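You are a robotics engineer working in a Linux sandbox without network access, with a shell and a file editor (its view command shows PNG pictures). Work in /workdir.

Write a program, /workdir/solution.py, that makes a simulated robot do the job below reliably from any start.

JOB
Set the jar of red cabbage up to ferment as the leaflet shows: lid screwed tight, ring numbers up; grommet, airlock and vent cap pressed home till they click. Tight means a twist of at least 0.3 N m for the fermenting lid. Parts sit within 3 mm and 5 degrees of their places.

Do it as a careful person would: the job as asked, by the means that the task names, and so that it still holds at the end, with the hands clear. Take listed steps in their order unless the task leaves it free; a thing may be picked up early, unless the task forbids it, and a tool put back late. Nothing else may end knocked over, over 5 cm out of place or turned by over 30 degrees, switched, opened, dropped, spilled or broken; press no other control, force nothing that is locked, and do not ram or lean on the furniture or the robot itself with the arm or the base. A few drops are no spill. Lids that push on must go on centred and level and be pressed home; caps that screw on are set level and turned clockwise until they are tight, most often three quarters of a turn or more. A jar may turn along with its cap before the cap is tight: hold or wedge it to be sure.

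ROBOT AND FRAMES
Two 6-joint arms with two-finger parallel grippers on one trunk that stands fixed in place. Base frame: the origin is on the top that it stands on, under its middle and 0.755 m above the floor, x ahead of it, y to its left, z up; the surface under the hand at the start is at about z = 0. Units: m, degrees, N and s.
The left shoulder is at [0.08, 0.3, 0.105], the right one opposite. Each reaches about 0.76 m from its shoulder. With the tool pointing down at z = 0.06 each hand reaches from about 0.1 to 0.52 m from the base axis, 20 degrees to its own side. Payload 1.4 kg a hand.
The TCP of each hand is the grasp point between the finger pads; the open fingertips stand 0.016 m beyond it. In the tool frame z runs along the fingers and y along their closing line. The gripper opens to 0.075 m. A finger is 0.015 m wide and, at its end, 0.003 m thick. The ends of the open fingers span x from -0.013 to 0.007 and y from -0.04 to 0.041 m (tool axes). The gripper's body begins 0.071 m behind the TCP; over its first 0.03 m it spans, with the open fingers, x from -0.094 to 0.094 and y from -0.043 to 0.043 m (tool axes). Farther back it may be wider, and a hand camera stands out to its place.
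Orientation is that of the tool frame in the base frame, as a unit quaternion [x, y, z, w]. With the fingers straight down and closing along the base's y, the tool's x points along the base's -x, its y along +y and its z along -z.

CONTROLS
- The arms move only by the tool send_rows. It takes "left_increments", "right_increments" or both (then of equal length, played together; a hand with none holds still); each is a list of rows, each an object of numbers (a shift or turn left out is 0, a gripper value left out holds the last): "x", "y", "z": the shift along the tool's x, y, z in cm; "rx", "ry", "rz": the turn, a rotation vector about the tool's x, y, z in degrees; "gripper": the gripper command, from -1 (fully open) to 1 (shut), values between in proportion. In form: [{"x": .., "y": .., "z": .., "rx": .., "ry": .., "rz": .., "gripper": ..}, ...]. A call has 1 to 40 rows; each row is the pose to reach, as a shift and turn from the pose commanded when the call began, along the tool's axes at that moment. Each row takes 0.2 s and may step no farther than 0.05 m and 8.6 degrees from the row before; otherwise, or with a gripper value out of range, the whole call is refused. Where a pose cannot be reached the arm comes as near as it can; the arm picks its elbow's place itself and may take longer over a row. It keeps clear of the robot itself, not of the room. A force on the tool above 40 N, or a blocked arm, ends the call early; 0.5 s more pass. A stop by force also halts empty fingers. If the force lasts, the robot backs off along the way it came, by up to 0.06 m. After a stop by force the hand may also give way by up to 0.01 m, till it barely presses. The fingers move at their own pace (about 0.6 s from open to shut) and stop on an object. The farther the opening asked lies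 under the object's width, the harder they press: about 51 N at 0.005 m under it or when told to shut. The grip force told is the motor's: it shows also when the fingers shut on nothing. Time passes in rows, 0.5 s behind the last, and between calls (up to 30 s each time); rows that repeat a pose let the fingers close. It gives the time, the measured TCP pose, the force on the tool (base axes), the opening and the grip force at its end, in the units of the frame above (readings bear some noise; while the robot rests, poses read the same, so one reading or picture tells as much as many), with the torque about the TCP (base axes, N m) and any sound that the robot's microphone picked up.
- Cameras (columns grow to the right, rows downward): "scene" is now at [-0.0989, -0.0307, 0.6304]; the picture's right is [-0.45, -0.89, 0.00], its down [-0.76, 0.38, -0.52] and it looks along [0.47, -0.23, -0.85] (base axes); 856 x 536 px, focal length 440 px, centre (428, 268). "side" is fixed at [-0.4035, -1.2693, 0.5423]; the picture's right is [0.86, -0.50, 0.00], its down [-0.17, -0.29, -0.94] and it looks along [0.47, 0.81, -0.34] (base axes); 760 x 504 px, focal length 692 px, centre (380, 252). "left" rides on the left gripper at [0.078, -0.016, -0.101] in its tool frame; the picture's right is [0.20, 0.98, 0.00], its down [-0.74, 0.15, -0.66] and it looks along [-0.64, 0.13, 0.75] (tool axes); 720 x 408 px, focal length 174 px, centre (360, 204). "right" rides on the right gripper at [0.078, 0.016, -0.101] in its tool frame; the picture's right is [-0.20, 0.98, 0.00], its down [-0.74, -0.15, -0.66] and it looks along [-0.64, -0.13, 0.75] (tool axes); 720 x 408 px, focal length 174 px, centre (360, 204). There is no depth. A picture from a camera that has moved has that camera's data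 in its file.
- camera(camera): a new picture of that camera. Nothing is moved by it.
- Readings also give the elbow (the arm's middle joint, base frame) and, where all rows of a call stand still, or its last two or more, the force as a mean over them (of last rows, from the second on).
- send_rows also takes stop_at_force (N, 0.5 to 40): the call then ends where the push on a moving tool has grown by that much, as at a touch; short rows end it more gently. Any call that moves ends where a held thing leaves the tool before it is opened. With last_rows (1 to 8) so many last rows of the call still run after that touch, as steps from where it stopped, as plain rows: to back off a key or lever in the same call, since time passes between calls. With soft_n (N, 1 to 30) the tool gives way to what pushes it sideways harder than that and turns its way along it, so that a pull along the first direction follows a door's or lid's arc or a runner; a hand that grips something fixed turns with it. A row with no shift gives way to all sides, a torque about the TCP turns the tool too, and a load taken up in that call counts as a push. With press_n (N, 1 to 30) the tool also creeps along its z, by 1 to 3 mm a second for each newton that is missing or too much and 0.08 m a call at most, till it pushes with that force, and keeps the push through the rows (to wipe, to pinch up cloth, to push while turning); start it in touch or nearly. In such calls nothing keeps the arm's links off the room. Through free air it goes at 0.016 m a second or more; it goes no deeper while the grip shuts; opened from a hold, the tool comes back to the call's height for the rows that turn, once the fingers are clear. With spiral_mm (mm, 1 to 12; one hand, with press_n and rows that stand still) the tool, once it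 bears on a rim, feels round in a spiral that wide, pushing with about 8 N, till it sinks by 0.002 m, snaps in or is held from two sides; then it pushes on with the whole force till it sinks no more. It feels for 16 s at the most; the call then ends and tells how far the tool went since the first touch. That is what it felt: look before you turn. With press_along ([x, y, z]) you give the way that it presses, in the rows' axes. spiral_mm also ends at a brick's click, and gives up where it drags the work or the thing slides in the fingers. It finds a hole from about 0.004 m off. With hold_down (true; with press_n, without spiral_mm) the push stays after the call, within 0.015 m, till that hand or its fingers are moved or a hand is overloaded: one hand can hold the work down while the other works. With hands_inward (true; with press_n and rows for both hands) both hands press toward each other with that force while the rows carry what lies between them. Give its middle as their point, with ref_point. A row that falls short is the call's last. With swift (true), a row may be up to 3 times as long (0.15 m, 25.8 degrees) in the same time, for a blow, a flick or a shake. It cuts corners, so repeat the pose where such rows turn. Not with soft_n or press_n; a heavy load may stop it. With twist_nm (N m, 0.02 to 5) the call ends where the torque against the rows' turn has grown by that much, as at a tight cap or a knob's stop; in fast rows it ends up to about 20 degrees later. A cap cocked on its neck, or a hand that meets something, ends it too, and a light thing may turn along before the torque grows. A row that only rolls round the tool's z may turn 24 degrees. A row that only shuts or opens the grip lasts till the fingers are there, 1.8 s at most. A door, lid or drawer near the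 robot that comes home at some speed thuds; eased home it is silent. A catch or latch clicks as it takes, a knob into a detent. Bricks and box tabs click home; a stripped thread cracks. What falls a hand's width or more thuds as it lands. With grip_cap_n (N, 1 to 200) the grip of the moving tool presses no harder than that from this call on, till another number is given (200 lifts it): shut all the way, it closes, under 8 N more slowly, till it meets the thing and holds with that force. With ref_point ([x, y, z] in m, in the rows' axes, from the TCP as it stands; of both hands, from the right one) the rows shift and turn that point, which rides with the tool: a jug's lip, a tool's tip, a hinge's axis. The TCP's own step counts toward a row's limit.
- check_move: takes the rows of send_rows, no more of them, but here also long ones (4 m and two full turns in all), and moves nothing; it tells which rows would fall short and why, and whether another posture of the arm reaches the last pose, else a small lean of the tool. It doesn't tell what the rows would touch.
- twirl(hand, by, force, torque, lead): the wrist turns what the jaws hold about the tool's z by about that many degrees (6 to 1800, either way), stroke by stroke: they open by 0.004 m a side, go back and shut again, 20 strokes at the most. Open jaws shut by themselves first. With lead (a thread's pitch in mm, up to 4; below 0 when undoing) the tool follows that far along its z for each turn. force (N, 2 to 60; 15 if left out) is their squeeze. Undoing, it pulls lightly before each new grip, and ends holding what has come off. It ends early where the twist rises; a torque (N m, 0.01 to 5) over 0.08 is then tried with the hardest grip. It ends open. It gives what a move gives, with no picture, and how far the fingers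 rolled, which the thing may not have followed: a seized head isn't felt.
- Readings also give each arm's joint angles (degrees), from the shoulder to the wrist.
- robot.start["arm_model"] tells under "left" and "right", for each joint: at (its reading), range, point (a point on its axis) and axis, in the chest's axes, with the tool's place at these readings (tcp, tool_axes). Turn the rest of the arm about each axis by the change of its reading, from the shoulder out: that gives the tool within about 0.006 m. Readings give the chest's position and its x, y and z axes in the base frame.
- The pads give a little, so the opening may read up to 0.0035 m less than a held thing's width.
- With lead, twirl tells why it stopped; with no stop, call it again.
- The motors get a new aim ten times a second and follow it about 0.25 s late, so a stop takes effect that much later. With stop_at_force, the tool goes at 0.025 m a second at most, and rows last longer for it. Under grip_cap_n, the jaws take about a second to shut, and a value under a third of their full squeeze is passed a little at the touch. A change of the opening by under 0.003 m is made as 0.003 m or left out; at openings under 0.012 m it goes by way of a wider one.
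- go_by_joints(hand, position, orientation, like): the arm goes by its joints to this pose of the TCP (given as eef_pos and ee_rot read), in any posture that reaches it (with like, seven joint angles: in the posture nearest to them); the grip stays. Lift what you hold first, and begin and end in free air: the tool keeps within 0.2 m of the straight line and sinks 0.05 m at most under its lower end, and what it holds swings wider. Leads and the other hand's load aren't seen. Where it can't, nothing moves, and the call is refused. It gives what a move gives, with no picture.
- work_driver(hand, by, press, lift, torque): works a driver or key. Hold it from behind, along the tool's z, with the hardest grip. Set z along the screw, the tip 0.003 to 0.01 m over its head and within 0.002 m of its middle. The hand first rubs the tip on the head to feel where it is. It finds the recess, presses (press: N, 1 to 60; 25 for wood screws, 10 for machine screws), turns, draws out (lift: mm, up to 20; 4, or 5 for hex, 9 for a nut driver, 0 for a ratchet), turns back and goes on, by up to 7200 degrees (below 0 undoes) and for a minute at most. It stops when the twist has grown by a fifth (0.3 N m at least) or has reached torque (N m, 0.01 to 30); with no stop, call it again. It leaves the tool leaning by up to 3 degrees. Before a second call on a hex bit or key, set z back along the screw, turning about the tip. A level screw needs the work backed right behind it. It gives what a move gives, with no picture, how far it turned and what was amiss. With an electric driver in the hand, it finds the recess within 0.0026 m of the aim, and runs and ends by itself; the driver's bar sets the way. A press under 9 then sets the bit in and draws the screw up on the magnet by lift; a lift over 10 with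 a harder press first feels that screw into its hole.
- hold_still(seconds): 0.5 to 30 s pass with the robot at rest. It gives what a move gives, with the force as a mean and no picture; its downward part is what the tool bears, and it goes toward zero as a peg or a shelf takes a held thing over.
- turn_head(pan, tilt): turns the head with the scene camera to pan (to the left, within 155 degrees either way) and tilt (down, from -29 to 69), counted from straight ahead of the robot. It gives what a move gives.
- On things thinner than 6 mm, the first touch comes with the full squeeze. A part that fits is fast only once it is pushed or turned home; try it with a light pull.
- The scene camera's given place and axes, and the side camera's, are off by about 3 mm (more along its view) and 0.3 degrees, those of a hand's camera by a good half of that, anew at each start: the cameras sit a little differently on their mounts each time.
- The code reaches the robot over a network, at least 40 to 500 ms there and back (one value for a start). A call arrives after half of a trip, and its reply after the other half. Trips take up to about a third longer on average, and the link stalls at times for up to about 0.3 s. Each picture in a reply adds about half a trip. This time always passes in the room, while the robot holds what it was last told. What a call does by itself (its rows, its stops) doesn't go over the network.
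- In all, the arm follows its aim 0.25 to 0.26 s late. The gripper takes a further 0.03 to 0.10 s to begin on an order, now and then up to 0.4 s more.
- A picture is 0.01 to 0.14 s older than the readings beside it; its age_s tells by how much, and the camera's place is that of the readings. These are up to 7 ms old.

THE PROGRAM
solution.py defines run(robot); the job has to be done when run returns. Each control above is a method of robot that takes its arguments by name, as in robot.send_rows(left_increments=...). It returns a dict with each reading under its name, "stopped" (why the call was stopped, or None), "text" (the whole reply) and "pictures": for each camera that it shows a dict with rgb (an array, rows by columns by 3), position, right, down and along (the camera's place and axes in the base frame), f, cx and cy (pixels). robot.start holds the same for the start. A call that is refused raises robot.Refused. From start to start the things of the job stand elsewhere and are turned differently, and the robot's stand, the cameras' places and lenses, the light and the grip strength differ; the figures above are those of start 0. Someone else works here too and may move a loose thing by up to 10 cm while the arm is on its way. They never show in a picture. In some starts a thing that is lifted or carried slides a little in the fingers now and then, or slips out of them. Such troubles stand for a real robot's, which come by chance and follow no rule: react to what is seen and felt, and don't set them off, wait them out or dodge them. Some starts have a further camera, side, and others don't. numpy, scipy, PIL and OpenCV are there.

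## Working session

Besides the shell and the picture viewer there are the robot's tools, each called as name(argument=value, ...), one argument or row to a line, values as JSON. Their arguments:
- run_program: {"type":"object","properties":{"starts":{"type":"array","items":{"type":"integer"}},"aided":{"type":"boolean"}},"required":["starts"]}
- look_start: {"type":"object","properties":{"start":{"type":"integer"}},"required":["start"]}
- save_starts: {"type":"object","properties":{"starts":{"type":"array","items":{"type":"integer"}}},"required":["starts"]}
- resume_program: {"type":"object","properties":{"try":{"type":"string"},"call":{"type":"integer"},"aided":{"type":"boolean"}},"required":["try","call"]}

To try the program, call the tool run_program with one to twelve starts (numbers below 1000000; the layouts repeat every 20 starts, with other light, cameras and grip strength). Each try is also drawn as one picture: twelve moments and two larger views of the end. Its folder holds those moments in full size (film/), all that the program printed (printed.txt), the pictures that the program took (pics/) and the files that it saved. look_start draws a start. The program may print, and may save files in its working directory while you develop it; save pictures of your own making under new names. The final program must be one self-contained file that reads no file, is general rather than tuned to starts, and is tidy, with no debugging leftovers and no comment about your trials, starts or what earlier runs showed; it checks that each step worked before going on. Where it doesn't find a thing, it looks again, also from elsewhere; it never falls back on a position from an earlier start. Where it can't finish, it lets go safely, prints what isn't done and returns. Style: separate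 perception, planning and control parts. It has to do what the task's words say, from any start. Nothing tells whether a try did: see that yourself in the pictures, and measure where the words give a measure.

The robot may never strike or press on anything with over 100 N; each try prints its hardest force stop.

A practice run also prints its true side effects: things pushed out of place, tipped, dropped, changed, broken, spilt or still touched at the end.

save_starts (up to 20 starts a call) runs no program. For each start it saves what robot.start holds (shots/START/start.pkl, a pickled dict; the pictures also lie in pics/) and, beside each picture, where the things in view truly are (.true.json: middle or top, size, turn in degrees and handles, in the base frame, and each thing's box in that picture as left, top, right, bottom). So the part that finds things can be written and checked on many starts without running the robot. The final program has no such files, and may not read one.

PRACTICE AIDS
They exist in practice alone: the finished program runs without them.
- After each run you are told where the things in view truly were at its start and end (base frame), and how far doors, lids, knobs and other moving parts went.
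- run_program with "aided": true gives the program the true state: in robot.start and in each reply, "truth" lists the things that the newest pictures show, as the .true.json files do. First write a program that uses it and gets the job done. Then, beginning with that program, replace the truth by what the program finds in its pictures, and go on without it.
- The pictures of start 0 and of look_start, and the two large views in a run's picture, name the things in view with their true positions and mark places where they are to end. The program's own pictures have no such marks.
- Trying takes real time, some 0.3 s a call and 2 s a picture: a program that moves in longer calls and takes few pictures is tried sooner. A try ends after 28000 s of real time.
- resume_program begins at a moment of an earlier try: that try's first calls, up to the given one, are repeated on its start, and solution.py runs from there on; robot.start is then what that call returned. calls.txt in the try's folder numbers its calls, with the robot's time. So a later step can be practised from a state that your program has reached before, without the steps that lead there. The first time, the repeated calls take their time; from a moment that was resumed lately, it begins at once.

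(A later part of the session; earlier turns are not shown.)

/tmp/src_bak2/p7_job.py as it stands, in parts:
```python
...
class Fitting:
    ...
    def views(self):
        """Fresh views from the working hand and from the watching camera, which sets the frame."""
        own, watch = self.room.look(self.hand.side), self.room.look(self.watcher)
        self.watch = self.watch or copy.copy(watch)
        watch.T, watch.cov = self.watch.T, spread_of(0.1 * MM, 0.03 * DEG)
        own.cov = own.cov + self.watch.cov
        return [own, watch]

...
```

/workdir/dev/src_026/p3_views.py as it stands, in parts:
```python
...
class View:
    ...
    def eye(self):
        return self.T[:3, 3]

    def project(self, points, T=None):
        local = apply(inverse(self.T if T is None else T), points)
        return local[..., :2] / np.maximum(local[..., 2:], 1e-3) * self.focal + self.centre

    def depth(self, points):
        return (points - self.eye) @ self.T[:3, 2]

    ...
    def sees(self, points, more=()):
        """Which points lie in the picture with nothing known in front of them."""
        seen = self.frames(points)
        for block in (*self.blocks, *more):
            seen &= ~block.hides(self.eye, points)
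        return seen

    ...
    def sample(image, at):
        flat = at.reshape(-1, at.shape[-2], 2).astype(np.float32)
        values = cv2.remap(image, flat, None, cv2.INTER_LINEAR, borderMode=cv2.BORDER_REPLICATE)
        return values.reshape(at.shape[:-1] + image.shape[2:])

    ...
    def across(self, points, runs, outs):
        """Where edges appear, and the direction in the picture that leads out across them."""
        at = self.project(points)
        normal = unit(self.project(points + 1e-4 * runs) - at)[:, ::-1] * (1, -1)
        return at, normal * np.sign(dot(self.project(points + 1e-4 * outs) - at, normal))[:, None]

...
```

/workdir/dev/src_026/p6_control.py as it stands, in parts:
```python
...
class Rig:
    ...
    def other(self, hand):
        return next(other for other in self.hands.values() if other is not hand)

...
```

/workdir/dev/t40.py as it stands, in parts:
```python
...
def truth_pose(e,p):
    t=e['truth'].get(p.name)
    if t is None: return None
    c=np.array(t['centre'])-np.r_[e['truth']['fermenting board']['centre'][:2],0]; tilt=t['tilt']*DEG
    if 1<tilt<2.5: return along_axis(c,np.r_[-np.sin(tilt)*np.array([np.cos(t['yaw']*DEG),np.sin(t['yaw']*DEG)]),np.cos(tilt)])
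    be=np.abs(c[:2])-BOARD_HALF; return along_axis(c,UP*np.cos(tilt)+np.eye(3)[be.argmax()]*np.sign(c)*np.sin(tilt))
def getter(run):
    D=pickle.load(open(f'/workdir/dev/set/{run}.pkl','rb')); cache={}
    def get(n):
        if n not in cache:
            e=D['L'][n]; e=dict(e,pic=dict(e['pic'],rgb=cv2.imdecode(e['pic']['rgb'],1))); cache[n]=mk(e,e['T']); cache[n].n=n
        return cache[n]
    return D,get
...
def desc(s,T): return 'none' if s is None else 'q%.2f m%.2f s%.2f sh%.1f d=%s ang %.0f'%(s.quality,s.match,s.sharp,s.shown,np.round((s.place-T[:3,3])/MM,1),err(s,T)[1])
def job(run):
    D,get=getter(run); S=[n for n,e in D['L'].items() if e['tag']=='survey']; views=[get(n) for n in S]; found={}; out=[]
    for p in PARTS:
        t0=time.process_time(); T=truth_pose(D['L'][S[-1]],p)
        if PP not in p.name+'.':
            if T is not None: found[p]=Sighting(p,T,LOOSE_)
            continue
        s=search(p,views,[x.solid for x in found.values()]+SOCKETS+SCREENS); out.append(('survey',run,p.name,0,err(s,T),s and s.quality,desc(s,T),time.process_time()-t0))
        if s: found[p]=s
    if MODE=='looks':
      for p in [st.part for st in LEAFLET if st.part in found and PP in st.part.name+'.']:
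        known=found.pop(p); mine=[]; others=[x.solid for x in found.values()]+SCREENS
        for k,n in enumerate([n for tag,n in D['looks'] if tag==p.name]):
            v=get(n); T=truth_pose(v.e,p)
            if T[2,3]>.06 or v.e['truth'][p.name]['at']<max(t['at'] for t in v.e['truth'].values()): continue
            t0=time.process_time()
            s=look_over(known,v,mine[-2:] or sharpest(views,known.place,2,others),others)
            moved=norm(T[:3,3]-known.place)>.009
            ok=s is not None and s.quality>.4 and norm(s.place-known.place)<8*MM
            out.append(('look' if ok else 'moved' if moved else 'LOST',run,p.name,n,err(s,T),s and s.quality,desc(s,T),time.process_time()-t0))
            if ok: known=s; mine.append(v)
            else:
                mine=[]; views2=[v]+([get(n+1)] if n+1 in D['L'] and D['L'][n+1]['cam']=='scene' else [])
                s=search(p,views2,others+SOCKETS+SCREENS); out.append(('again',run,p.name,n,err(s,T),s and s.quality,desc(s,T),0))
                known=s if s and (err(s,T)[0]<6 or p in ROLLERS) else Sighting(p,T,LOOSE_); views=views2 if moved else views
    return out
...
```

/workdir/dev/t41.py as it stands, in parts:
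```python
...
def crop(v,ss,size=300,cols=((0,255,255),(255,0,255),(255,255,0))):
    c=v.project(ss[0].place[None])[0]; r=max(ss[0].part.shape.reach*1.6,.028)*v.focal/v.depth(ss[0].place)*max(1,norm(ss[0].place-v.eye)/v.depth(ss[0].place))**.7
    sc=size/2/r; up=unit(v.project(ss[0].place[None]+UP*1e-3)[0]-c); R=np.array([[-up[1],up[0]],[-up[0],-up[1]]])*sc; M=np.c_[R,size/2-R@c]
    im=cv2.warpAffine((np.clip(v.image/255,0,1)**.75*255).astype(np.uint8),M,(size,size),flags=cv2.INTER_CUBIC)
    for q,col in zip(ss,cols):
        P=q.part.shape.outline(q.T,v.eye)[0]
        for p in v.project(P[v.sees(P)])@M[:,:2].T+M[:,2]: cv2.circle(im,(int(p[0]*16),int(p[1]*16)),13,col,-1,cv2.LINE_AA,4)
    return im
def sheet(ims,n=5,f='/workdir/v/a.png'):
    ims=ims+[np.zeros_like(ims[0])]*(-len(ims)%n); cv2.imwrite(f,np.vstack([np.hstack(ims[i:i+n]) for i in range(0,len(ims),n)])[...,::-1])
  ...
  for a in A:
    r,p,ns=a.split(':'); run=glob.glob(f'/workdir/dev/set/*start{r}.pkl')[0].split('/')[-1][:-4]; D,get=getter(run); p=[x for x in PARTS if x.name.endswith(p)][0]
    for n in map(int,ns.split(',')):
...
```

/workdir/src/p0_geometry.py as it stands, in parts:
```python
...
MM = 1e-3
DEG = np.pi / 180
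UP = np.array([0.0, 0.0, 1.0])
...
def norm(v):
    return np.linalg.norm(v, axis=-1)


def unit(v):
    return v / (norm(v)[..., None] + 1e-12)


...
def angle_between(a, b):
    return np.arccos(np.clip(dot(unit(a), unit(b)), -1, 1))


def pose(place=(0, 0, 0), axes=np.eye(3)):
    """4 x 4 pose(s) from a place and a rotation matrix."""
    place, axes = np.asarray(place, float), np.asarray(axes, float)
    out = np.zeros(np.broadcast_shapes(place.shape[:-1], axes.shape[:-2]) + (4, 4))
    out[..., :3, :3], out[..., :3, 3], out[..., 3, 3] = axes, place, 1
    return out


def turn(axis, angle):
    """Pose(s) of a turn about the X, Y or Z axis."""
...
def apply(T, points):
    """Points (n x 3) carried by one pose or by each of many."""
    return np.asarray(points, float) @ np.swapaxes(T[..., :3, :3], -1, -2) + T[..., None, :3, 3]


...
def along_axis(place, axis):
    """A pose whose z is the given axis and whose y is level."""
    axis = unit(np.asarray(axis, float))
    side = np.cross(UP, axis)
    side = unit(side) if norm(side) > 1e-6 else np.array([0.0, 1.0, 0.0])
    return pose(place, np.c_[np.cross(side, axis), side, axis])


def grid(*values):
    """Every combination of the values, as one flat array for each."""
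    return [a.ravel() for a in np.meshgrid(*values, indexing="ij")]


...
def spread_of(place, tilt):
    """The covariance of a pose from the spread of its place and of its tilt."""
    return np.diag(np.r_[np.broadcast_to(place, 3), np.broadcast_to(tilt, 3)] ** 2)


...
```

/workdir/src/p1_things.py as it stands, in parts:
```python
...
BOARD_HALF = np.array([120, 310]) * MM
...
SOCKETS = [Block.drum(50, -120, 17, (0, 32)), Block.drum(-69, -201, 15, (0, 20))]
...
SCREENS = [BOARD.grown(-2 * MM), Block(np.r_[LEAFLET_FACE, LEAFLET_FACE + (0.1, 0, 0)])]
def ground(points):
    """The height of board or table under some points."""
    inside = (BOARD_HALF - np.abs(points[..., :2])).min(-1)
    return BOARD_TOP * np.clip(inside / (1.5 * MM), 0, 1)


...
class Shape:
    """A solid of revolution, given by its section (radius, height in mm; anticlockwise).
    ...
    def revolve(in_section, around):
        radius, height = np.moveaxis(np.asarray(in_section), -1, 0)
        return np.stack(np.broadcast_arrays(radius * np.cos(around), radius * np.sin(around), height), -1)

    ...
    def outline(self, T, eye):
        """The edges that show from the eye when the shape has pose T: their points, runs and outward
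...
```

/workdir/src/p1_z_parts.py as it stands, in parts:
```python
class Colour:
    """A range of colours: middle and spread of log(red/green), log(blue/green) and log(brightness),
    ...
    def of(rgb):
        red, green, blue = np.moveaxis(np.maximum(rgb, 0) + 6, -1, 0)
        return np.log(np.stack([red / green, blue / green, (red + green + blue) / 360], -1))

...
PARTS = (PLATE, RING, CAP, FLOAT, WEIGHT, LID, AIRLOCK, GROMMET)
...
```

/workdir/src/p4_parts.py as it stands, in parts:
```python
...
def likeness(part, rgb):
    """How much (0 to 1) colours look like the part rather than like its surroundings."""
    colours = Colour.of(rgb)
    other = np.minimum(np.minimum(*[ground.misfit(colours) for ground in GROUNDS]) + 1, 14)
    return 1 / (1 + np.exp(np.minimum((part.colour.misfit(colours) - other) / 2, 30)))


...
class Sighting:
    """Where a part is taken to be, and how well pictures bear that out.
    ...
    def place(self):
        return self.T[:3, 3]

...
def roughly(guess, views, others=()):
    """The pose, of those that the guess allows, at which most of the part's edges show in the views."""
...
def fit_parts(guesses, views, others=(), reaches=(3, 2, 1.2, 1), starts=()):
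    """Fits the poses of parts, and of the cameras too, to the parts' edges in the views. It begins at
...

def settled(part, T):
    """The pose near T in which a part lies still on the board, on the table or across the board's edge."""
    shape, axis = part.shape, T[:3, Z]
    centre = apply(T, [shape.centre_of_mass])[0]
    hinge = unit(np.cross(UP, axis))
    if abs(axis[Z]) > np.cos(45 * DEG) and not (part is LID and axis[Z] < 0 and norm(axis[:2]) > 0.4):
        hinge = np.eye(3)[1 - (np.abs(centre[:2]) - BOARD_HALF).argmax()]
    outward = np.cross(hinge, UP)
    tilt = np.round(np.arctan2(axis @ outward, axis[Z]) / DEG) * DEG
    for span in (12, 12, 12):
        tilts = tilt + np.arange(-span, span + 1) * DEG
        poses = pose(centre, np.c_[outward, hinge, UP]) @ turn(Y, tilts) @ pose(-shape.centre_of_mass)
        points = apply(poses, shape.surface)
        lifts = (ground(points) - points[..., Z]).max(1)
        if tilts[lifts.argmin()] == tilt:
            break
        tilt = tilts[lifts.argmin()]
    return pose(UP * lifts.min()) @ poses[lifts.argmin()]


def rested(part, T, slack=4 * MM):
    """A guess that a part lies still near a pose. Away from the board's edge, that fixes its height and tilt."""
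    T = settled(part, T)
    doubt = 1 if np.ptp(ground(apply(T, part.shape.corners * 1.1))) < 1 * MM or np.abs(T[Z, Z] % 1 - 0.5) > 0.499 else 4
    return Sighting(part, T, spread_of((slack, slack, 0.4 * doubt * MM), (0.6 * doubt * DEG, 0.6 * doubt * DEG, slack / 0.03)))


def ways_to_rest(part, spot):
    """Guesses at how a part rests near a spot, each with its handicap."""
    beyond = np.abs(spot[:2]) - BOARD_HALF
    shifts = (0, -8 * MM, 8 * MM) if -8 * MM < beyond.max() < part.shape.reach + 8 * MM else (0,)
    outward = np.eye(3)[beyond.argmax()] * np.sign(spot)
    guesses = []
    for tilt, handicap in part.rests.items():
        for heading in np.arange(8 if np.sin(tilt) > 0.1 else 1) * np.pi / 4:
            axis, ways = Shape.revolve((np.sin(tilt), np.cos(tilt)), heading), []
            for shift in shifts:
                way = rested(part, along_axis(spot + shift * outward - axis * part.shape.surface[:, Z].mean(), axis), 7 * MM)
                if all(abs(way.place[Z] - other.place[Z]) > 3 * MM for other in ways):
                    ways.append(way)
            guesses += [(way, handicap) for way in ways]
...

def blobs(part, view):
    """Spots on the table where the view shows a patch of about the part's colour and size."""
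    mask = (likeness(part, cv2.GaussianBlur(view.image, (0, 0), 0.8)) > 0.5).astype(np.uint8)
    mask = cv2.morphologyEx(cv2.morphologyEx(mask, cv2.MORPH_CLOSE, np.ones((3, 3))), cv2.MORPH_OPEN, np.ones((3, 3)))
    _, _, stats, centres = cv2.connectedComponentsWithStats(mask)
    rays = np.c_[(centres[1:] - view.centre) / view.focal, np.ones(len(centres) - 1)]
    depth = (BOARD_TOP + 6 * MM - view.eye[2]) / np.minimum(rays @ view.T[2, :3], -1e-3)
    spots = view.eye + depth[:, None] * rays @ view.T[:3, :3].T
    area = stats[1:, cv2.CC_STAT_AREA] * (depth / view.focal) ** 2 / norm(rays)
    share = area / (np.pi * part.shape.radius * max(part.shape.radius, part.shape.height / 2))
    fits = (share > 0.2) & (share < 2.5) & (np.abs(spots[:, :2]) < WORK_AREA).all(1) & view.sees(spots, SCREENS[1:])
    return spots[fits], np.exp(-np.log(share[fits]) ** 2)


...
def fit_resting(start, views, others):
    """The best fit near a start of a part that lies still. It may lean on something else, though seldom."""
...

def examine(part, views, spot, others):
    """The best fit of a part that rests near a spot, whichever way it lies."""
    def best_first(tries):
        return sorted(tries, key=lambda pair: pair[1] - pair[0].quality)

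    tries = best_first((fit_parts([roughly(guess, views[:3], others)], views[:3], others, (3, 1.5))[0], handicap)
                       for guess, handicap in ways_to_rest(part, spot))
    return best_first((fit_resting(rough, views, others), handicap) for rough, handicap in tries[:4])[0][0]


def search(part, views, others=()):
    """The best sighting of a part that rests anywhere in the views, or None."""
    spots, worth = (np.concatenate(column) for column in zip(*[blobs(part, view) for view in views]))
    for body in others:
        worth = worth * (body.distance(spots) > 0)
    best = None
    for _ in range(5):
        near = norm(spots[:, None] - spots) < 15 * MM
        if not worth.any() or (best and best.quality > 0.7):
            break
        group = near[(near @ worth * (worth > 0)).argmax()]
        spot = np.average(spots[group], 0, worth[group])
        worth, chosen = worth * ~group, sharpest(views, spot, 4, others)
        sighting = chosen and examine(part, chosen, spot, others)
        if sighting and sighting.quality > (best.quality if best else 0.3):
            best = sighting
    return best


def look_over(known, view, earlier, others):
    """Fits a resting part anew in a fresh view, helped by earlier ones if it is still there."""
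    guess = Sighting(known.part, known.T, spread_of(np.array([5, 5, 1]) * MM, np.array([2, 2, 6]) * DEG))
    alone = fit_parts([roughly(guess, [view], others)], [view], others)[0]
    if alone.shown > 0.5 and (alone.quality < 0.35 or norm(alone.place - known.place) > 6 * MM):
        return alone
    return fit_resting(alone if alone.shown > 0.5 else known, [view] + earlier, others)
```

View /workdir/v/a.png

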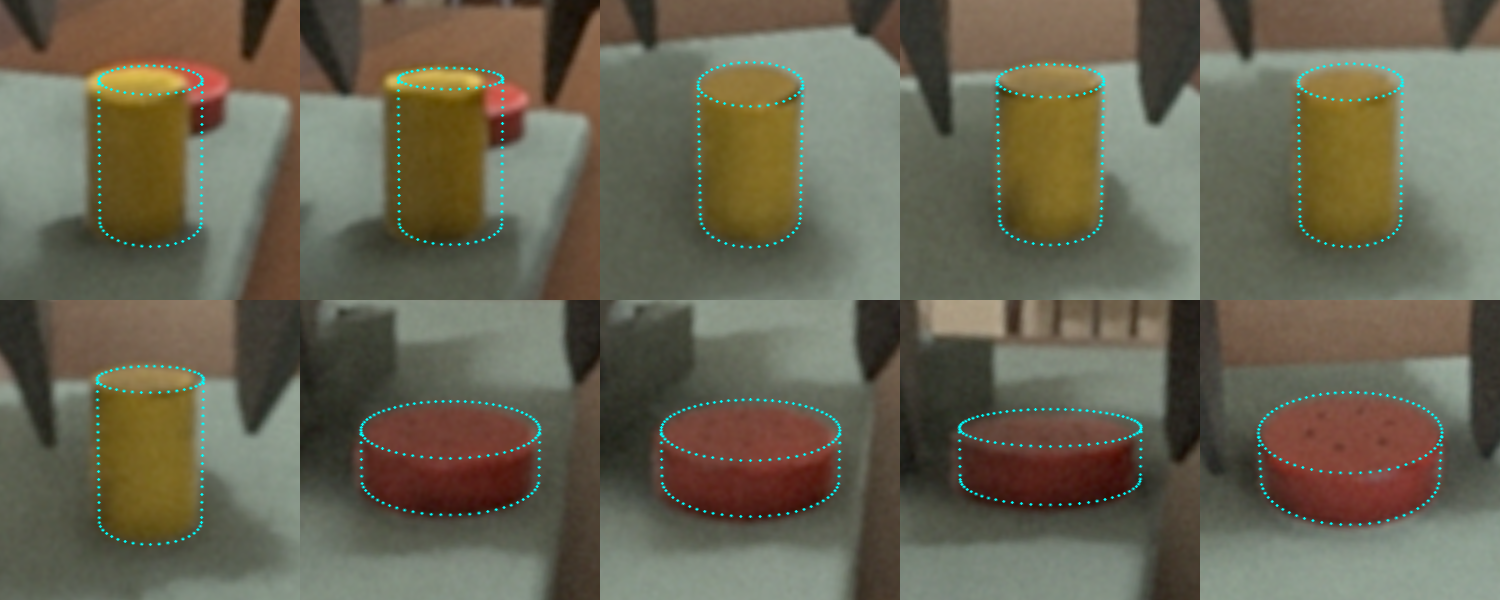

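```bash
cd /workdir && export OMP_NUM_THREADS=1 OPENBLAS_NUM_THREADS=1; python3 dev/t41.py 52:weight:30,31,32 52:plate:12,13 60:airlock:91,92,93 64:airlock:97,162; cat dev/moved.py; python3 dev/moved.py 2>&1 | tail -20
```

```text
import sys,pickle,glob,numpy as np
for pat in sys.argv[1:]:
  for d in sorted(glob.glob(f'/workdir/runs/{pat}*')):
    try: f=open(d+'/log.pkl','rb')
    except: continue
    last={}; out=[]; done=set(); n=0
    while True:
        try: e=pickle.load(f)
        except Exception: break
        done.add(e['tag']); n+=1
        if 'fermenting board' not in e['truth']: continue
        b=np.r_[e['truth']['fermenting board']['centre'][:2],0]
        for k,t in e['truth'].items():
            c=np.round((np.array(t['centre'])-b)*1e3)
            if k in last and np.linalg.norm(c-last[k][0])>3 and c[2]<50 and last[k][0][2]<50 and k!='leaflet': out.append(f"   {k} {last[k][0]} t{last[k][1]} -> {c} t{t.get('tilt')} during {e['tag']} pic {n} clock {e['last']['clock']:.0f}")
            if k not in last or np.linalg.norm(c-last[k][0])>3: last[k]=(c,t.get('tilt'))
    print(d.split('/')[-1]); print('\n'.join(out[:8])) if out else NoneTraceback (most recent call last):
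  File "/workdir/dev/t41.py", line 18, in <module>
    v=get(n); T=truth_pose(v.e,p); print(r,n,v.name,'fit %.2f'%v.fit,'sd',np.sqrt(np.diag(v.cov))[:3]/MM,v.e['truth'][p.name]['size'],T[:3,3]/MM,'dist %.0f'%(norm(T[:3,3]-v.eye)/MM),'at',v.project(T[None,:3,3])[0].round())
  File "/workdir/dev/t40.py", line 17, in get
    e=D['L'][n]; e=dict(e,pic=dict(e['pic'],rgb=cv2.imdecode(e['pic']['rgb'],1))); cache[n]=mk(e,e['T']); cache[n].n=n
      ~~~~~~^^^
KeyError: 30
```

View /workdir/v/a.png

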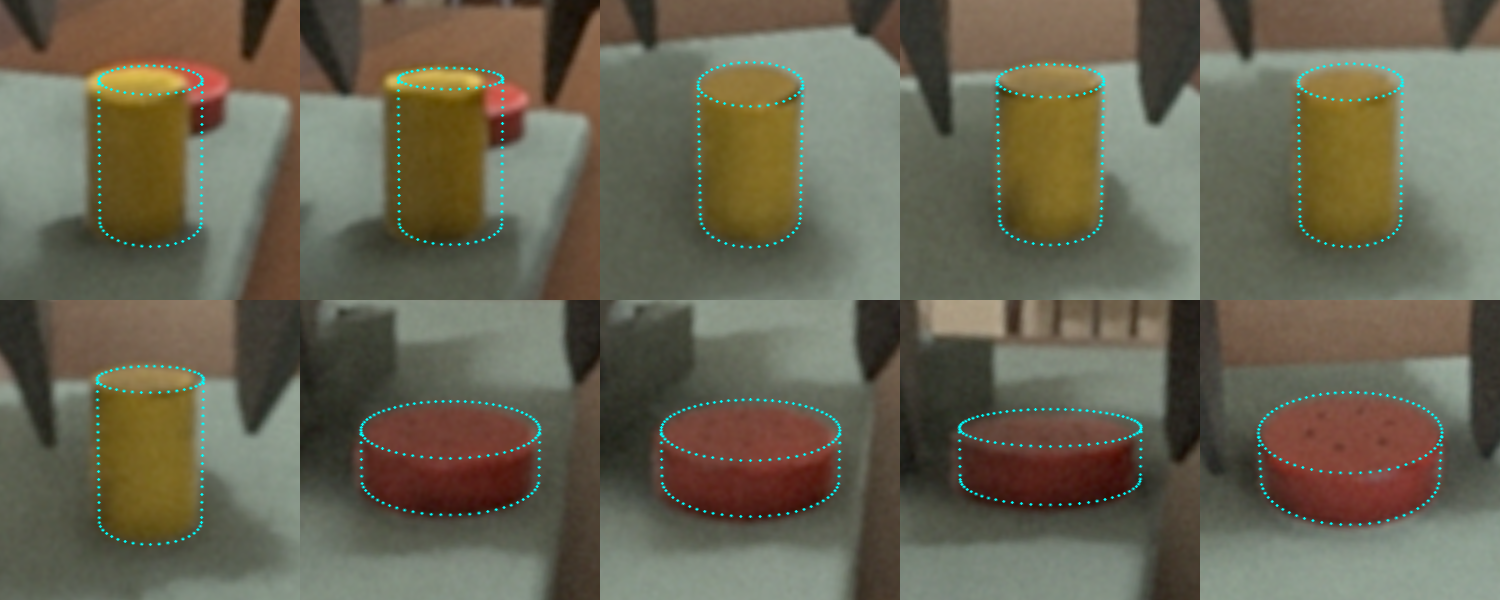

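```bash
cd /workdir && export OMP_NUM_THREADS=1 OPENBLAS_NUM_THREADS=1; python3 dev/t41.py 52:weight:31,32,0 52:plate:12,13 60:airlock:91,92,93 64:airlock:97,162; python3 dev/moved.py 025 026 2>&1 | cut -c1-150| grep -v "^02" | head -40
```

```text
52 31 left fit 0.99 sd [0.556 1.051 0.818] [0.066, 0.066, 0.031] [118.  74.  28.] dist 194 at [363. 131.]
52 32 left fit 0.97 sd [0.638 1.114 0.929] [0.066, 0.066, 0.031] [118.  74.  28.] dist 160 at [359. 161.]
52 0 scene fit 0.92 sd [2.309 4.096 3.326] [0.066, 0.066, 0.031] [118.  74.  28.] dist 816 at [363. 185.]
52 12 right fit 0.65 sd [0.797 2.946 1.907] [0.07, 0.07, 0.042] [-103.   67.   33.] dist 184 at [365. 100.]
52 13 right fit 0.69 sd [0.733 2.323 1.299] [0.07, 0.07, 0.042] [-103.   67.   33.] dist 153 at [352. 141.]
60 91 right fit 0.90 sd [0.93  1.08  1.178] [0.032, 0.032, 0.077] [-136. -467.   16.] dist 190 at [353. 161.]
60 92 right fit 0.90 sd [0.852 1.053 1.08 ] [0.032, 0.032, 0.077] [-136. -467.   16.] dist 162 at [350. 164.]
60 93 right fit 0.81 sd [0.818 1.093 0.992] [0.032, 0.032, 0.077] [-136. -467.   16.] dist 133 at [345. 169.]
64 97 right fit 0.83 sd [0.833 0.966 1.123] [0.032, 0.032, 0.077] [97. -1. 28.] dist 183 at [386. 120.]
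64 162 left fit 0.99 sd [0.732 0.864 0.46 ] [0.032, 0.032, 0.077] [97. -1. 28.] dist 202 at [351. 200.]
   airlock [ 100. -149.   28.] t90 -> [ 102. -153.   28.] t91 during press plate pic 16 clock 68
   day counter ring [ 94. -18.  17.] t0 -> [-36. 201.  37.] t1 during day counter ring pic 84 clock 356
   day counter ring [-36. 201.  37.] t1 -> [-38. 200.  17.] t0 during day counter ring pic 85 clock 366
   day counter ring [ -91. -245.   17.] t0 -> [ -54. -268.   17.] t0 during day counter ring pic 69 clock 341
   stoneware weight [135. 137.  24.] t16 -> [135. 102.  24.] t16 during stoneware weight pic 35 clock 142
   airlock float [-102. -295.   26.] t0 -> [  20. -202.   42.] t1 during airlock float pic 146 clock 722
   airlock float [  20. -202.   42.] t1 -> [  19. -202.   26.] t0 during airlock float pic 147 clock 734
   airlock [ -54. -457.   16.] t90 -> [-136. -467.   16.] t90 during airlock pic 90 clock 488
   press plate [143. -12.  28.] t13 -> [164. -61.  21.] t0 during press plate pic 13 clock 45
   airlock [ -15. -217.   28.] t90 -> [ -18. -218.   28.] t90 during press plate pic 13 clock 45
   airlock [ 113. -235.   28.] t90 -> [ 116. -239.   28.] t92 during press plate pic 16 clock 82
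   airlock [115. -24.  28.] t90 -> [97. -1. 28.] t90 during press plate pic 16 clock 88
   fermenting lid [-67. 249.  37.] t0 -> [-63. 154.  37.] t0 during press plate pic 16 clock 70
   airlock [-97. -19.  28.] t90 -> [-61. 140.  43.] t87 during airlock pic 100 clock 560
   airlock [-61. 140.  43.] t87 -> [-53. 130.  28.] t90 during airlock pic 101 clock 577
   airlock [ -38. -281.   28.] t90 -> [ -37. -278.   28.] t90 during press plate pic 16 clock 64
   day counter ring [-43. 200.  49.] t5 -> [-42. 201.  17.] t0 during day counter ring pic 70 clock 426
   airlock [143. -90.  20.] t96 -> [146. -89.  16.] t90 during fermenting lid pic 58 clock 253
```

View /workdir/v/a.png

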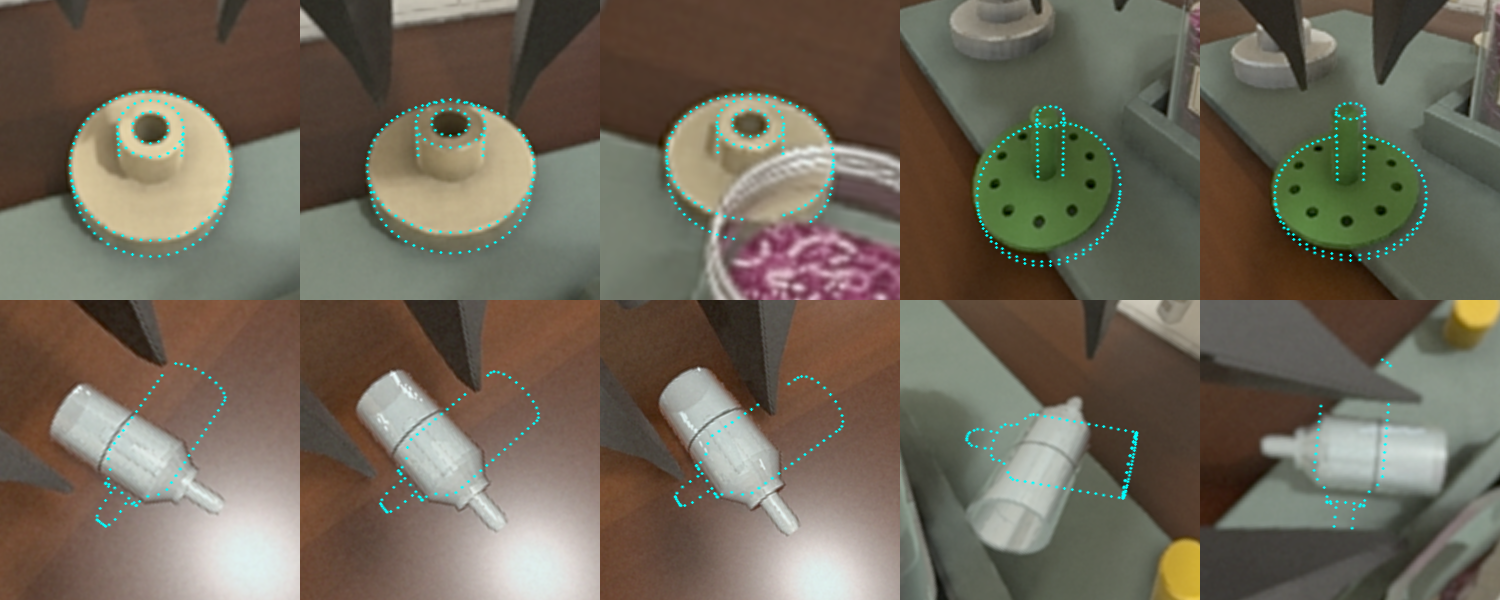

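```bash
cd /workdir && export OMP_NUM_THREADS=1 OPENBLAS_NUM_THREADS=1; cat > dev/t43.py <<'E'
import sys; A=sys.argv[1:]; sys.argv=sys.argv[:1]
from t41 import *
r,p,ns=A[0].split(':'); run=glob.glob(f'/workdir/dev/set/*start{r}.pkl')[0].split('/')[-1][:-4]; D,get=getter(run); p=[x for x in PARTS if x.name.endswith(p)][0]
V=[get(int(n)) for n in ns.split(',')]; T=truth_pose(V[0].e,p); print(V[0].e['truth'][p.name]); ims=[]
for v in V: print(v.n,v.name,blobs(p,v)[0]/MM)
spot=T[:3,3]*(1,1,0)+UP*.018
tries=[(fit_parts([roughly(g,V[:3],SCREENS)],V[:3],SCREENS,(3,1.5))[0],h) for g,h in ways_to_rest(p,spot)]
tries.sort(key=lambda x:-x[0].quality)
for s,h in tries[:6]:
    f=fit_resting(s,V,SCREENS); print(desc(s,T),s.axis,'->',desc(f,T),f.axis)
s=examine(p,V,spot,SCREENS); print('examine',desc(s,T)); s2=search(p,V,SCREENS+SOCKETS); print('search',desc(s2,T))
for v in V:
    ims.append(crop(v,[s]+([s2] if s2 else []))); w=copy.copy(v); w.image=np.repeat(likeness(p,v.image)[...,None],3,2)*255; ims.append(crop(w,[s]))
    c=v.project(s.place[None])[0].astype(int); print(Colour.of(v.image[c[1]-2:c[1]+3,c[0]-2:c[0]+3]).mean((0,1)))
sheet(ims,4)
E
python3 dev/t43.py 64:airlock:97,162; grep -n "airlock" runs/026_start64/log.txt | head -20 | cut -c1-200
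```

```text
5:spot airlock float float q0.76 (m0.66 s0.82 sh3.4) at [101.5 -84.2  26.7] tilt 5.3 | true [101. -85.  26.] tilt 0
8:spot airlock airlock q0.54 (m0.45 s0.60 sh3.8) at [114.2 -23.8  29.1] tilt 88.9 | true [115. -24.  28.] tilt 90
256:== airlock t=648 resume at 306 cpu 40
258:  look c312 pics [97] airlock q0.10 (m-0.03 s0.19 sh1.0) at [114.5 -22.1  29.5] tilt 85.4 | true [97. -1. 28.] tilt 90
259:spot airlock airlock q0.61 (m0.63 s0.59 sh1.0) at [88.6 -4.6 21.7] tilt 100.6 | true [97. -1. 28.] tilt 90
260:spot airlock airlock q0.55 (m0.46 s0.61 sh2.5) at [274.2 244.3  16.6] tilt 86.9 | true [97. -1. 28.] tilt 90
261:TROUBLE no hand can take the airlock true [97. -1. 28.] tilt 90
262:spot airlock airlock q0.81 (m0.73 s0.86 sh2.6) at [97.6 -0.7 27.4] tilt 91.1 | true [97. -1. 28.] tilt 90
263:spot airlock airlock q0.43 (m0.38 s0.45 sh1.8) at [ 82.3 -11.1  25.7] tilt 98.8 | true [97. -1. 28.] tilt 90
264:TROUBLE no hand can take the airlock true [97. -1. 28.] tilt 90
265:spot airlock airlock q0.80 (m0.73 s0.85 sh2.6) at [97.7 -0.6 27.4] tilt 91.2 | true [97. -1. 28.] tilt 90
266:spot airlock airlock q0.66 (m0.45 s0.80 sh2.0) at [96.5 -1.1 26.7] tilt 91.4 | true [97. -1. 28.] tilt 90
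267:TROUBLE no hand can take the airlock true [97. -1. 28.] tilt 90
268:spot airlock airlock q0.82 (m0.73 s0.88 sh2.6) at [97.7 -0.7 27.2] tilt 91.1 | true [97. -1. 28.] tilt 90
269:spot airlock airlock q0.47 (m0.39 s0.52 sh1.9) at [94.5 -1.6 26. ] tilt 90.8 | true [97. -1. 28.] tilt 90
270:TROUBLE no hand can take the airlock true [97. -1. 28.] tilt 90
271:spot airlock airlock q0.80 (m0.72 s0.86 sh2.6) at [97.8 -0.6 27.1] tilt 91.4 | true [97. -1. 28.] tilt 90
272:spot airlock airlock q0.57 (m0.45 s0.65 sh2.0) at [96.6 -1.4 27.8] tilt 90.7 | true [97. -1. 28.] tilt 90
273:TROUBLE no hand can take the airlock true [97. -1. 28.] tilt 90
274:spot airlock airlock q0.79 (m0.72 s0.84 sh2.6) at [97.7 -0.4 27.1] tilt 91.4 | true [97. -1. 28.] tilt 90Traceback (most recent call last):
  File "/workdir/dev/t43.py", line 3, in <module>
    r,p,ns=A[0].split(':'); run=glob.glob(f'/workdir/dev/set/*start{r}.pkl')[0].split('/')[-1][:-4]; D,get=getter(run); p=[x for x in PARTS if x.name.endswith(p)][0]
           ~^^^
IndexError: list index out of range
```

View /workdir/v/a.png

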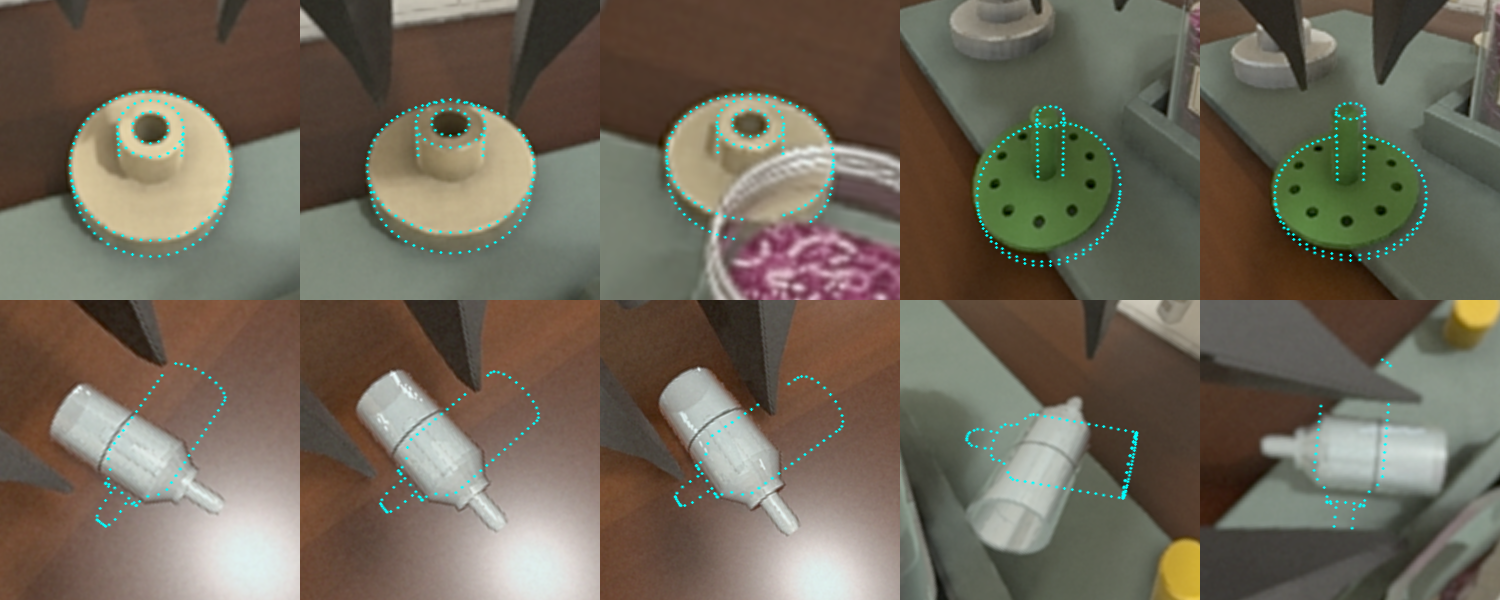

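```bash
cd /workdir && export OMP_NUM_THREADS=1 OPENBLAS_NUM_THREADS=1; sed -i 's/^import sys; A=sys.argv\[1:\]/import sys; B=sys.argv[1:]/; s/r,p,ns=A\[0\]/r,p,ns=B[0]/' dev/t43.py; python3 dev/t43.py 64:airlock:97,162 && python3 dev/t43.py 64:airlock:97,98
```

```text
{'name': 'airlock', 'centre': [0.397, 0.029, 0.028], 'size': [0.032, 0.032, 0.077], 'yaw': 129.0, 'tilt': 90, 'foot_top_z': [0.008, 0.047], 'at': 312}
97 right [[86.82  -3.815 18.   ]]
162 left [[-147.892  -47.82    18.   ]
 [-134.151   49.497   18.   ]
 [  91.587   -7.683   18.   ]]
q0.70 m0.72 s0.68 sh1.9 d=[-0.8  0.5 -0.5] ang 0 [-0.786 -0.618 -0.004] -> q0.72 m0.71 s0.73 sh1.9 d=[-0.8  0.4 -0.7] ang 0 [-0.786 -0.619 -0.005]
q0.40 m0.27 s0.49 sh1.8 d=[-5.2 -1.2 -0.7] ang 0 [-0.8   -0.6    0.007] -> q0.46 m0.45 s0.47 sh1.8 d=[-3.7 -0.8 -1. ] ang 0 [-0.806 -0.592 -0.008]
q0.36 m0.30 s0.40 sh2.0 d=[-4.2 -1.5 -1.1] ang 0 [ 0.579  0.816 -0.007] -> q0.35 m0.29 s0.40 sh2.0 d=[-4.4 -1.4 -0.9] ang 0 [ 0.575  0.818 -0.001]
q0.28 m0.16 s0.37 sh2.0 d=[ 1.   6.5 22.5] ang 89 [-0.013 -0.015 -1.   ] -> q0.32 m0.17 s0.42 sh2.0 d=[ 0.7  6.2 22.4] ang 89 [-0.012 -0.012 -1.   ]
q0.22 m0.10 s0.30 sh1.8 d=[10.2  1.8 -1.2] ang 0 [0.935 0.356 0.001] -> q0.26 m0.15 s0.33 sh1.8 d=[10.4  3.6 -1. ] ang 0 [0.925 0.38  0.002]
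q0.20 m0.10 s0.27 sh1.9 d=[ 3.6 -4.6 -0.9] ang 0 [-0.391 -0.92  -0.   ] -> q0.25 m0.16 s0.30 sh1.9 d=[ 2.6 -4.  -0.9] ang 0 [-0.364 -0.931 -0.   ]
examine q0.72 m0.71 s0.73 sh1.9 d=[-0.8  0.4 -0.7] ang 0
search q0.73 m0.71 s0.74 sh1.9 d=[-0.8  0.4 -0.7] ang 0
[-0.054 -0.042  0.449]
[-0.076 -0.024  0.461]
{'name': 'airlock', 'centre': [0.397, 0.029, 0.028], 'size': [0.032, 0.032, 0.077], 'yaw': 129.0, 'tilt': 90, 'foot_top_z': [0.008, 0.047], 'at': 312}
97 right [[86.82  -3.815 18.   ]]
98 scene [[-251.496  -31.263   18.   ]
 [-258.822 -245.632   18.   ]
 [-300.109  -74.03    18.   ]]
q0.52 m0.58 s0.48 sh1.5 d=[-0.3  0.4 -0.9] ang 0 [-0.779 -0.627  0.004] -> q0.60 m0.57 s0.63 sh1.5 d=[-0.1 -1.1 -0.8] ang 0 [-0.763 -0.647 -0.002]
q0.31 m0.23 s0.36 sh1.4 d=[-7.5 -4.9 -1. ] ang 0 [0.9   0.437 0.003] -> q0.38 m0.27 s0.45 sh1.4 d=[-7.4 -4.  -0.9] ang 0 [0.885 0.466 0.003]
q0.30 m0.15 s0.41 sh1.6 d=[ 3.5 -0.7 -0.9] ang 0 [ 0.945  0.327 -0.001] -> q0.27 m0.16 s0.35 sh1.6 d=[ 3.1 -0.4 -1. ] ang 0 [ 0.947  0.321 -0.002]
q0.23 m0.15 s0.28 sh1.8 d=[ 2.6  6.8 22.4] ang 90 [ 0.006  0.002 -1.   ] -> q0.22 m0.15 s0.27 sh1.8 d=[ 1.3  6.  22.5] ang 90 [ 0.004  0.003 -1.   ]
q0.23 m0.14 s0.28 sh1.6 d=[10.8  6.7 -1. ] ang 0 [-0.994  0.11  -0.003] -> q0.22 m0.14 s0.28 sh1.6 d=[11.   6.5 -1. ] ang 0 [-0.993  0.119 -0.003]
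q0.19 m0.10 s0.24 sh1.5 d=[-10.5 -11.3  -1.1] ang 0 [ 0.19   0.982 -0.001] -> q0.19 m0.09 s0.25 sh1.5 d=[-12.3 -12.1  -1. ] ang 0 [0.207 0.978 0.001]
examine q0.60 m0.57 s0.63 sh1.5 d=[-0.1 -1.1 -0.8] ang 0
search q0.44 m0.33 s0.51 sh1.3 d=[-13.6 -12.9  -0.9] ang 0
[-0.055 -0.043  0.427]
[-0.058  0.072  0.312]
```

```bash
cd /workdir && export OMP_NUM_THREADS=1 OPENBLAS_NUM_THREADS=1; python3 - <<'E'
s=open('src/p4_parts.py').read()
a=s.index('def settled(part, T):'); b=s.index('def blobs(part, view):')
s=s[:a]+'''def settled(part, T):
    """The pose near T in which a part lies still on the board, on the table or across the board's edge.
    Where it is nearly in balance, its tilt is left as it is."""
    shape, axis = part.shape, T[:3, Z]
    centre = apply(T, [shape.centre_of_mass])[0]
    hinge = unit(np.cross(UP, axis))
    if abs(axis[Z]) > np.cos(35 * DEG):
        hinge = np.eye(3)[1 - (np.abs(centre[:2]) - BOARD_HALF).argmax()]
    outward = np.cross(hinge, UP)
    tilt, changes = np.round(np.arctan2(axis @ outward, axis[Z]) / DEG) * DEG, np.arange(-12, 13) * DEG
    for _ in range(3):
        poses = pose(centre, np.c_[outward, hinge, UP]) @ turn(Y, tilt + changes) @ pose(-shape.centre_of_mass)
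        points = apply(poses, shape.surface)
        lifts = (ground(points) - points[..., Z]).max(1)
        best = (lifts + 0.13 * shape.radius * np.abs(changes)).argmin()
        tilt += changes[best]
        if abs(changes[best]) < changes[-1]:
            break
    return pose(UP * lifts[best]) @ poses[best]


def rested(part, T, slack=4 * MM):
    """A guess that a part lies still near a pose. On even ground, that fixes its height and tilt."""
    T = settled(part, T)
    even = np.ptp(ground(apply(T, part.shape.corners * 1.1))) < 1 * MM
    height, tilt = (0.4 * MM, 0.6 * DEG) if even else (1.2 * MM, 2.5 * DEG)
    return Sighting(part, T, spread_of((slack, slack, height), (tilt, tilt, 8 * DEG)))


def ways_to_rest(part, spot):
    """Poses in which a part can rest near a spot, each with its handicap."""
    beyond = np.abs(spot[:2]) - BOARD_HALF
    shifts = (0, -12 * MM, 12 * MM) if -12 * MM < beyond.max() < part.shape.reach + 12 * MM else (0,)
    outward = np.eye(3)[beyond.argmax()] * np.sign(spot)
    found = []
    for tilt, handicap in part.rests.items():
        for heading in np.arange(16 if np.sin(tilt) > 0.1 else 1) * np.pi / 8:
            axis, ways = Shape.revolve((np.sin(tilt), np.cos(tilt)), heading), []
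            for shift in shifts:
                way = settled(part, along_axis(spot + shift * outward - axis * part.shape.centre_of_mass[Z], axis))
                if all(abs(way[Z, 3] - other[Z, 3]) > 3 * MM for other in ways):
                    ways.append(way)
            found += [(way, handicap) for way in ways]
    return found


def likeness_map(part, view):
    if part not in view.maps:
        view.maps[part] = likeness(part, cv2.GaussianBlur(view.image, (0, 0), 0.8)).astype(np.float16)
    return view.maps[part].astype(np.float32)


def covering(part, T, views, maps, others):
    """A pose shifted level to where the part's outline best encloses its colour, and how well it does."""
    shifts = np.transpose(grid(*[np.arange(-18, 19, 3) * MM] * 2, [0]))
    score, shown = np.zeros(len(shifts)), 0.5
    for view, like in zip(views, maps):
        points, runs, outs, outer = part.shape.outline(T, view.eye)
        seen = outer & view.sees(points, others)
        if seen.any():
            band = view.across(points[seen], runs[seen], outs[seen])[1] * 2.5 * MM * view.focal / view.depth(T[:3, 3])
            at = view.project(points[seen] + shifts[:, None])
            score += (view.sample(like, at - band) - view.sample(like, at + band)).sum(1) / outer.sum()
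            shown += seen.sum() / outer.sum()
    return pose(shifts[score.argmax()]) @ T, score.max() / shown


'''+s[b:]
s=s.replace('''    mask = (likeness(part, cv2.GaussianBlur(view.image, (0, 0), 0.8)) > 0.5).astype(np.uint8)
''','''    mask = (likeness_map(part, view) > 0.5).astype(np.uint8)
''')
a=s.index('def examine('); b=s.index('def search(')
s=s[:a]+'''def examine(part, views, spot, others):
    """The best fit of a part that rests near a spot, whichever way it lies."""
    maps = [cv2.GaussianBlur(likeness_map(part, view), (0, 0), max(0.5, 1.2 * MM * view.focal / view.depth(spot)))
            for view in views]
    ways = [(*covering(part, T, views, maps, others), handicap) for T, handicap in ways_to_rest(part, spot)]
    tried, fits = [], []
    for T, _, handicap in sorted(ways, key=lambda way: way[2] - way[1]):
        if len(tried) < 6 and sum(angle_between(T[:3, Z], axis) < 30 * DEG for axis in tried) < 2:
            tried.append(T[:3, Z])
            start = roughly(Sighting(part, T, rested(part, T, 3 * MM).cov), views, others)
            fits.append((fit_resting(start, views, others), handicap))
    return max(fits, key=lambda fit: fit[0].quality - fit[1])[0]


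'''+s[b:]
a=s.index('def look_over(')
s=s[:a]+'''def look_over(known, view, earlier, others):
    """Fits a resting part anew in a fresh view together with earlier ones. Gives None if the fresh
    view shows that it is no longer there."""
    guess = Sighting(known.part, known.T, spread_of(np.array([5, 5, 0.5]) * MM, np.array([1, 1, 6]) * DEG))
    alone = fit_parts([roughly(guess, [view], others)], [view], others)[0]
    joint = max((fit_resting(start, [view] + earlier, others) for start in (known, alone)), key=lambda fit: fit.quality)
    fresh = fit_parts([Sighting(known.part, joint.T, spread_of(0.2 * MM, 0.2 * DEG))], joint.views[:1], others, (1,))[0]
    if alone.shown < 0.4 or (fresh.quality > max(0.33, alone.quality - 0.15) and joint.surprise < 40):
        return joint
    return alone if alone.quality > 0.55 else None
'''
open('src/p4_parts.py','w').write(s)
s=open('dev/t40.py').read()
s=s.replace("ok=s is not None and s.quality>.4 and norm(s.place-known.place)<8*MM","ok=s is not None and s.quality>.4 and norm(s.place-known.place)<12*MM\n            if moved and not v.sees(known.place[None])[0]: ok=False")
open('dev/t40.py','w').write(s)
E
time python3 dev/t40.py looks 2>&1 | grep -v Warn
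```

```text
survey plate    n 18 pos med 0.6 p90 1.5 max 4.3 | ang med 0.8 p90 1.3 max 1 | q med 0.93 min 0.80 | 1.34s
survey ring     n 18 pos med 0.7 p90 1.3 max 2.3 | ang med 0.5 p90 1.1 max 1 | q med 0.85 min 0.73 | 1.72s
survey cap      n 18 pos med 0.8 p90 1.7 max 1.9 | ang med 1.1 p90 2.2 max 6 | q med 0.87 min 0.59 | 1.71s
survey float    n 18 pos med 0.8 p90 1.4 max 10.9 | ang med 0.9 p90 2.1 max 5 | q med 0.87 min 0.00 | 1.29s
survey weight   n 18 pos med 0.9 p90 1.7 max 3.1 | ang med 1.3 p90 1.5 max 2 | q med 0.77 min 0.49 | 3.69s
survey lid      n 18 pos med 1.0 p90 1.4 max 1.6 | ang med 0.5 p90 0.9 max 1 | q med 0.90 min 0.86 | 2.06s
survey airlock  n 18 pos med 1.7 p90 2.6 max 5.1 | ang med 0.3 p90 1.4 max 5 | q med 0.77 min 0.53 | 2.41s
survey grommet  n 18 pos med 0.8 p90 1.2 max 3.8 | ang med 0.4 p90 0.7 max 1 | q med 0.79 min 0.63 | 2.33s
look   plate    n 54 pos med 1.4 p90 3.6 max 5.4 | ang med 0.3 p90 0.8 max 2 | q med 0.86 min 0.72 | 0.22s
look   ring     n 59 pos med 1.1 p90 2.1 max 2.9 | ang med 0.6 p90 1.0 max 2 | q med 0.80 min 0.66 | 0.22s
look   cap      n 66 pos med 1.2 p90 2.0 max 4.3 | ang med 1.1 p90 1.8 max 2 | q med 0.77 min 0.54 | 0.17s
look   float    n 43 pos med 1.4 p90 2.3 max 4.1 | ang med 0.8 p90 2.0 max 3 | q med 0.84 min 0.66 | 0.17s
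look   weight   n 56 pos med 1.0 p90 1.9 max 3.1 | ang med 0.8 p90 1.2 max 2 | q med 0.78 min 0.58 | 0.22s
look   lid      n 54 pos med 1.1 p90 2.0 max 3.0 | ang med 0.4 p90 0.6 max 1 | q med 0.81 min 0.64 | 0.26s
look   airlock  n 49 pos med 1.5 p90 3.3 max 7.2 | ang med 0.5 p90 1.4 max 4 | q med 0.73 min 0.53 | 0.16s
look   grommet  n 54 pos med 1.1 p90 2.0 max 4.4 | ang med 0.5 p90 1.1 max 2 | q med 0.75 min 0.57 | 0.19s
again  plate    n  1 pos med 0.9 p90 0.9 max 0.9 | ang med 0.2 p90 0.2 max 0 | q med 0.84 min 0.84 | 0.00s
again  ring     n  3 pos med 0.4 p90 0.6 max 0.7 | ang med 0.5 p90 0.5 max 1 | q med 0.83 min 0.81 | 0.00s
again  cap      n  4 pos med 1.2 p90 2.1 max 2.4 | ang med 0.3 p90 0.5 max 1 | q med 0.38 min 0.31 | 0.00s
again  weight   n  1 pos med 0.8 p90 0.8 max 0.8 | ang med 1.1 p90 1.1 max 1 | q med 0.82 min 0.82 | 0.00s
again  lid      n  1 pos med 0.9 p90 0.9 max 0.9 | ang med 0.3 p90 0.3 max 0 | q med 0.63 min 0.63 | 0.00s
again  airlock  n  3 pos med 1.9 p90 2.3 max 2.3 | ang med 0.4 p90 0.9 max 1 | q med 0.62 min 0.61 | 0.00s
survey start45 float 0 q0.73 m0.66 s0.77 sh3.8 d=[-4.4  2.4  9.7] ang 2
survey start51 float 0 none
look start52 plate 13 q0.80 m0.80 s0.80 sh2.0 d=[ 0.9  5.3 -0.1] ang 0
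look start60 airlock 92 q0.76 m0.64 s0.84 sh2.0 d=[ 1.9  6.4 -0.6] ang 0
look start60 airlock 93 q0.73 m0.60 s0.82 sh3.0 d=[ 2.   6.9 -0.5] ang 0
survey start64 airlock 0 q0.53 m0.54 s0.53 sh3.7 d=[-3.9 -0.9  3.3] ang 2
LOST start67 cap 151 none
LOST start67 cap 152 none
LOST start70 cap 139 none
LOST start70 cap 163 none
real	3m35.407s
user	6m45.556s
sys	0m3.189s
```

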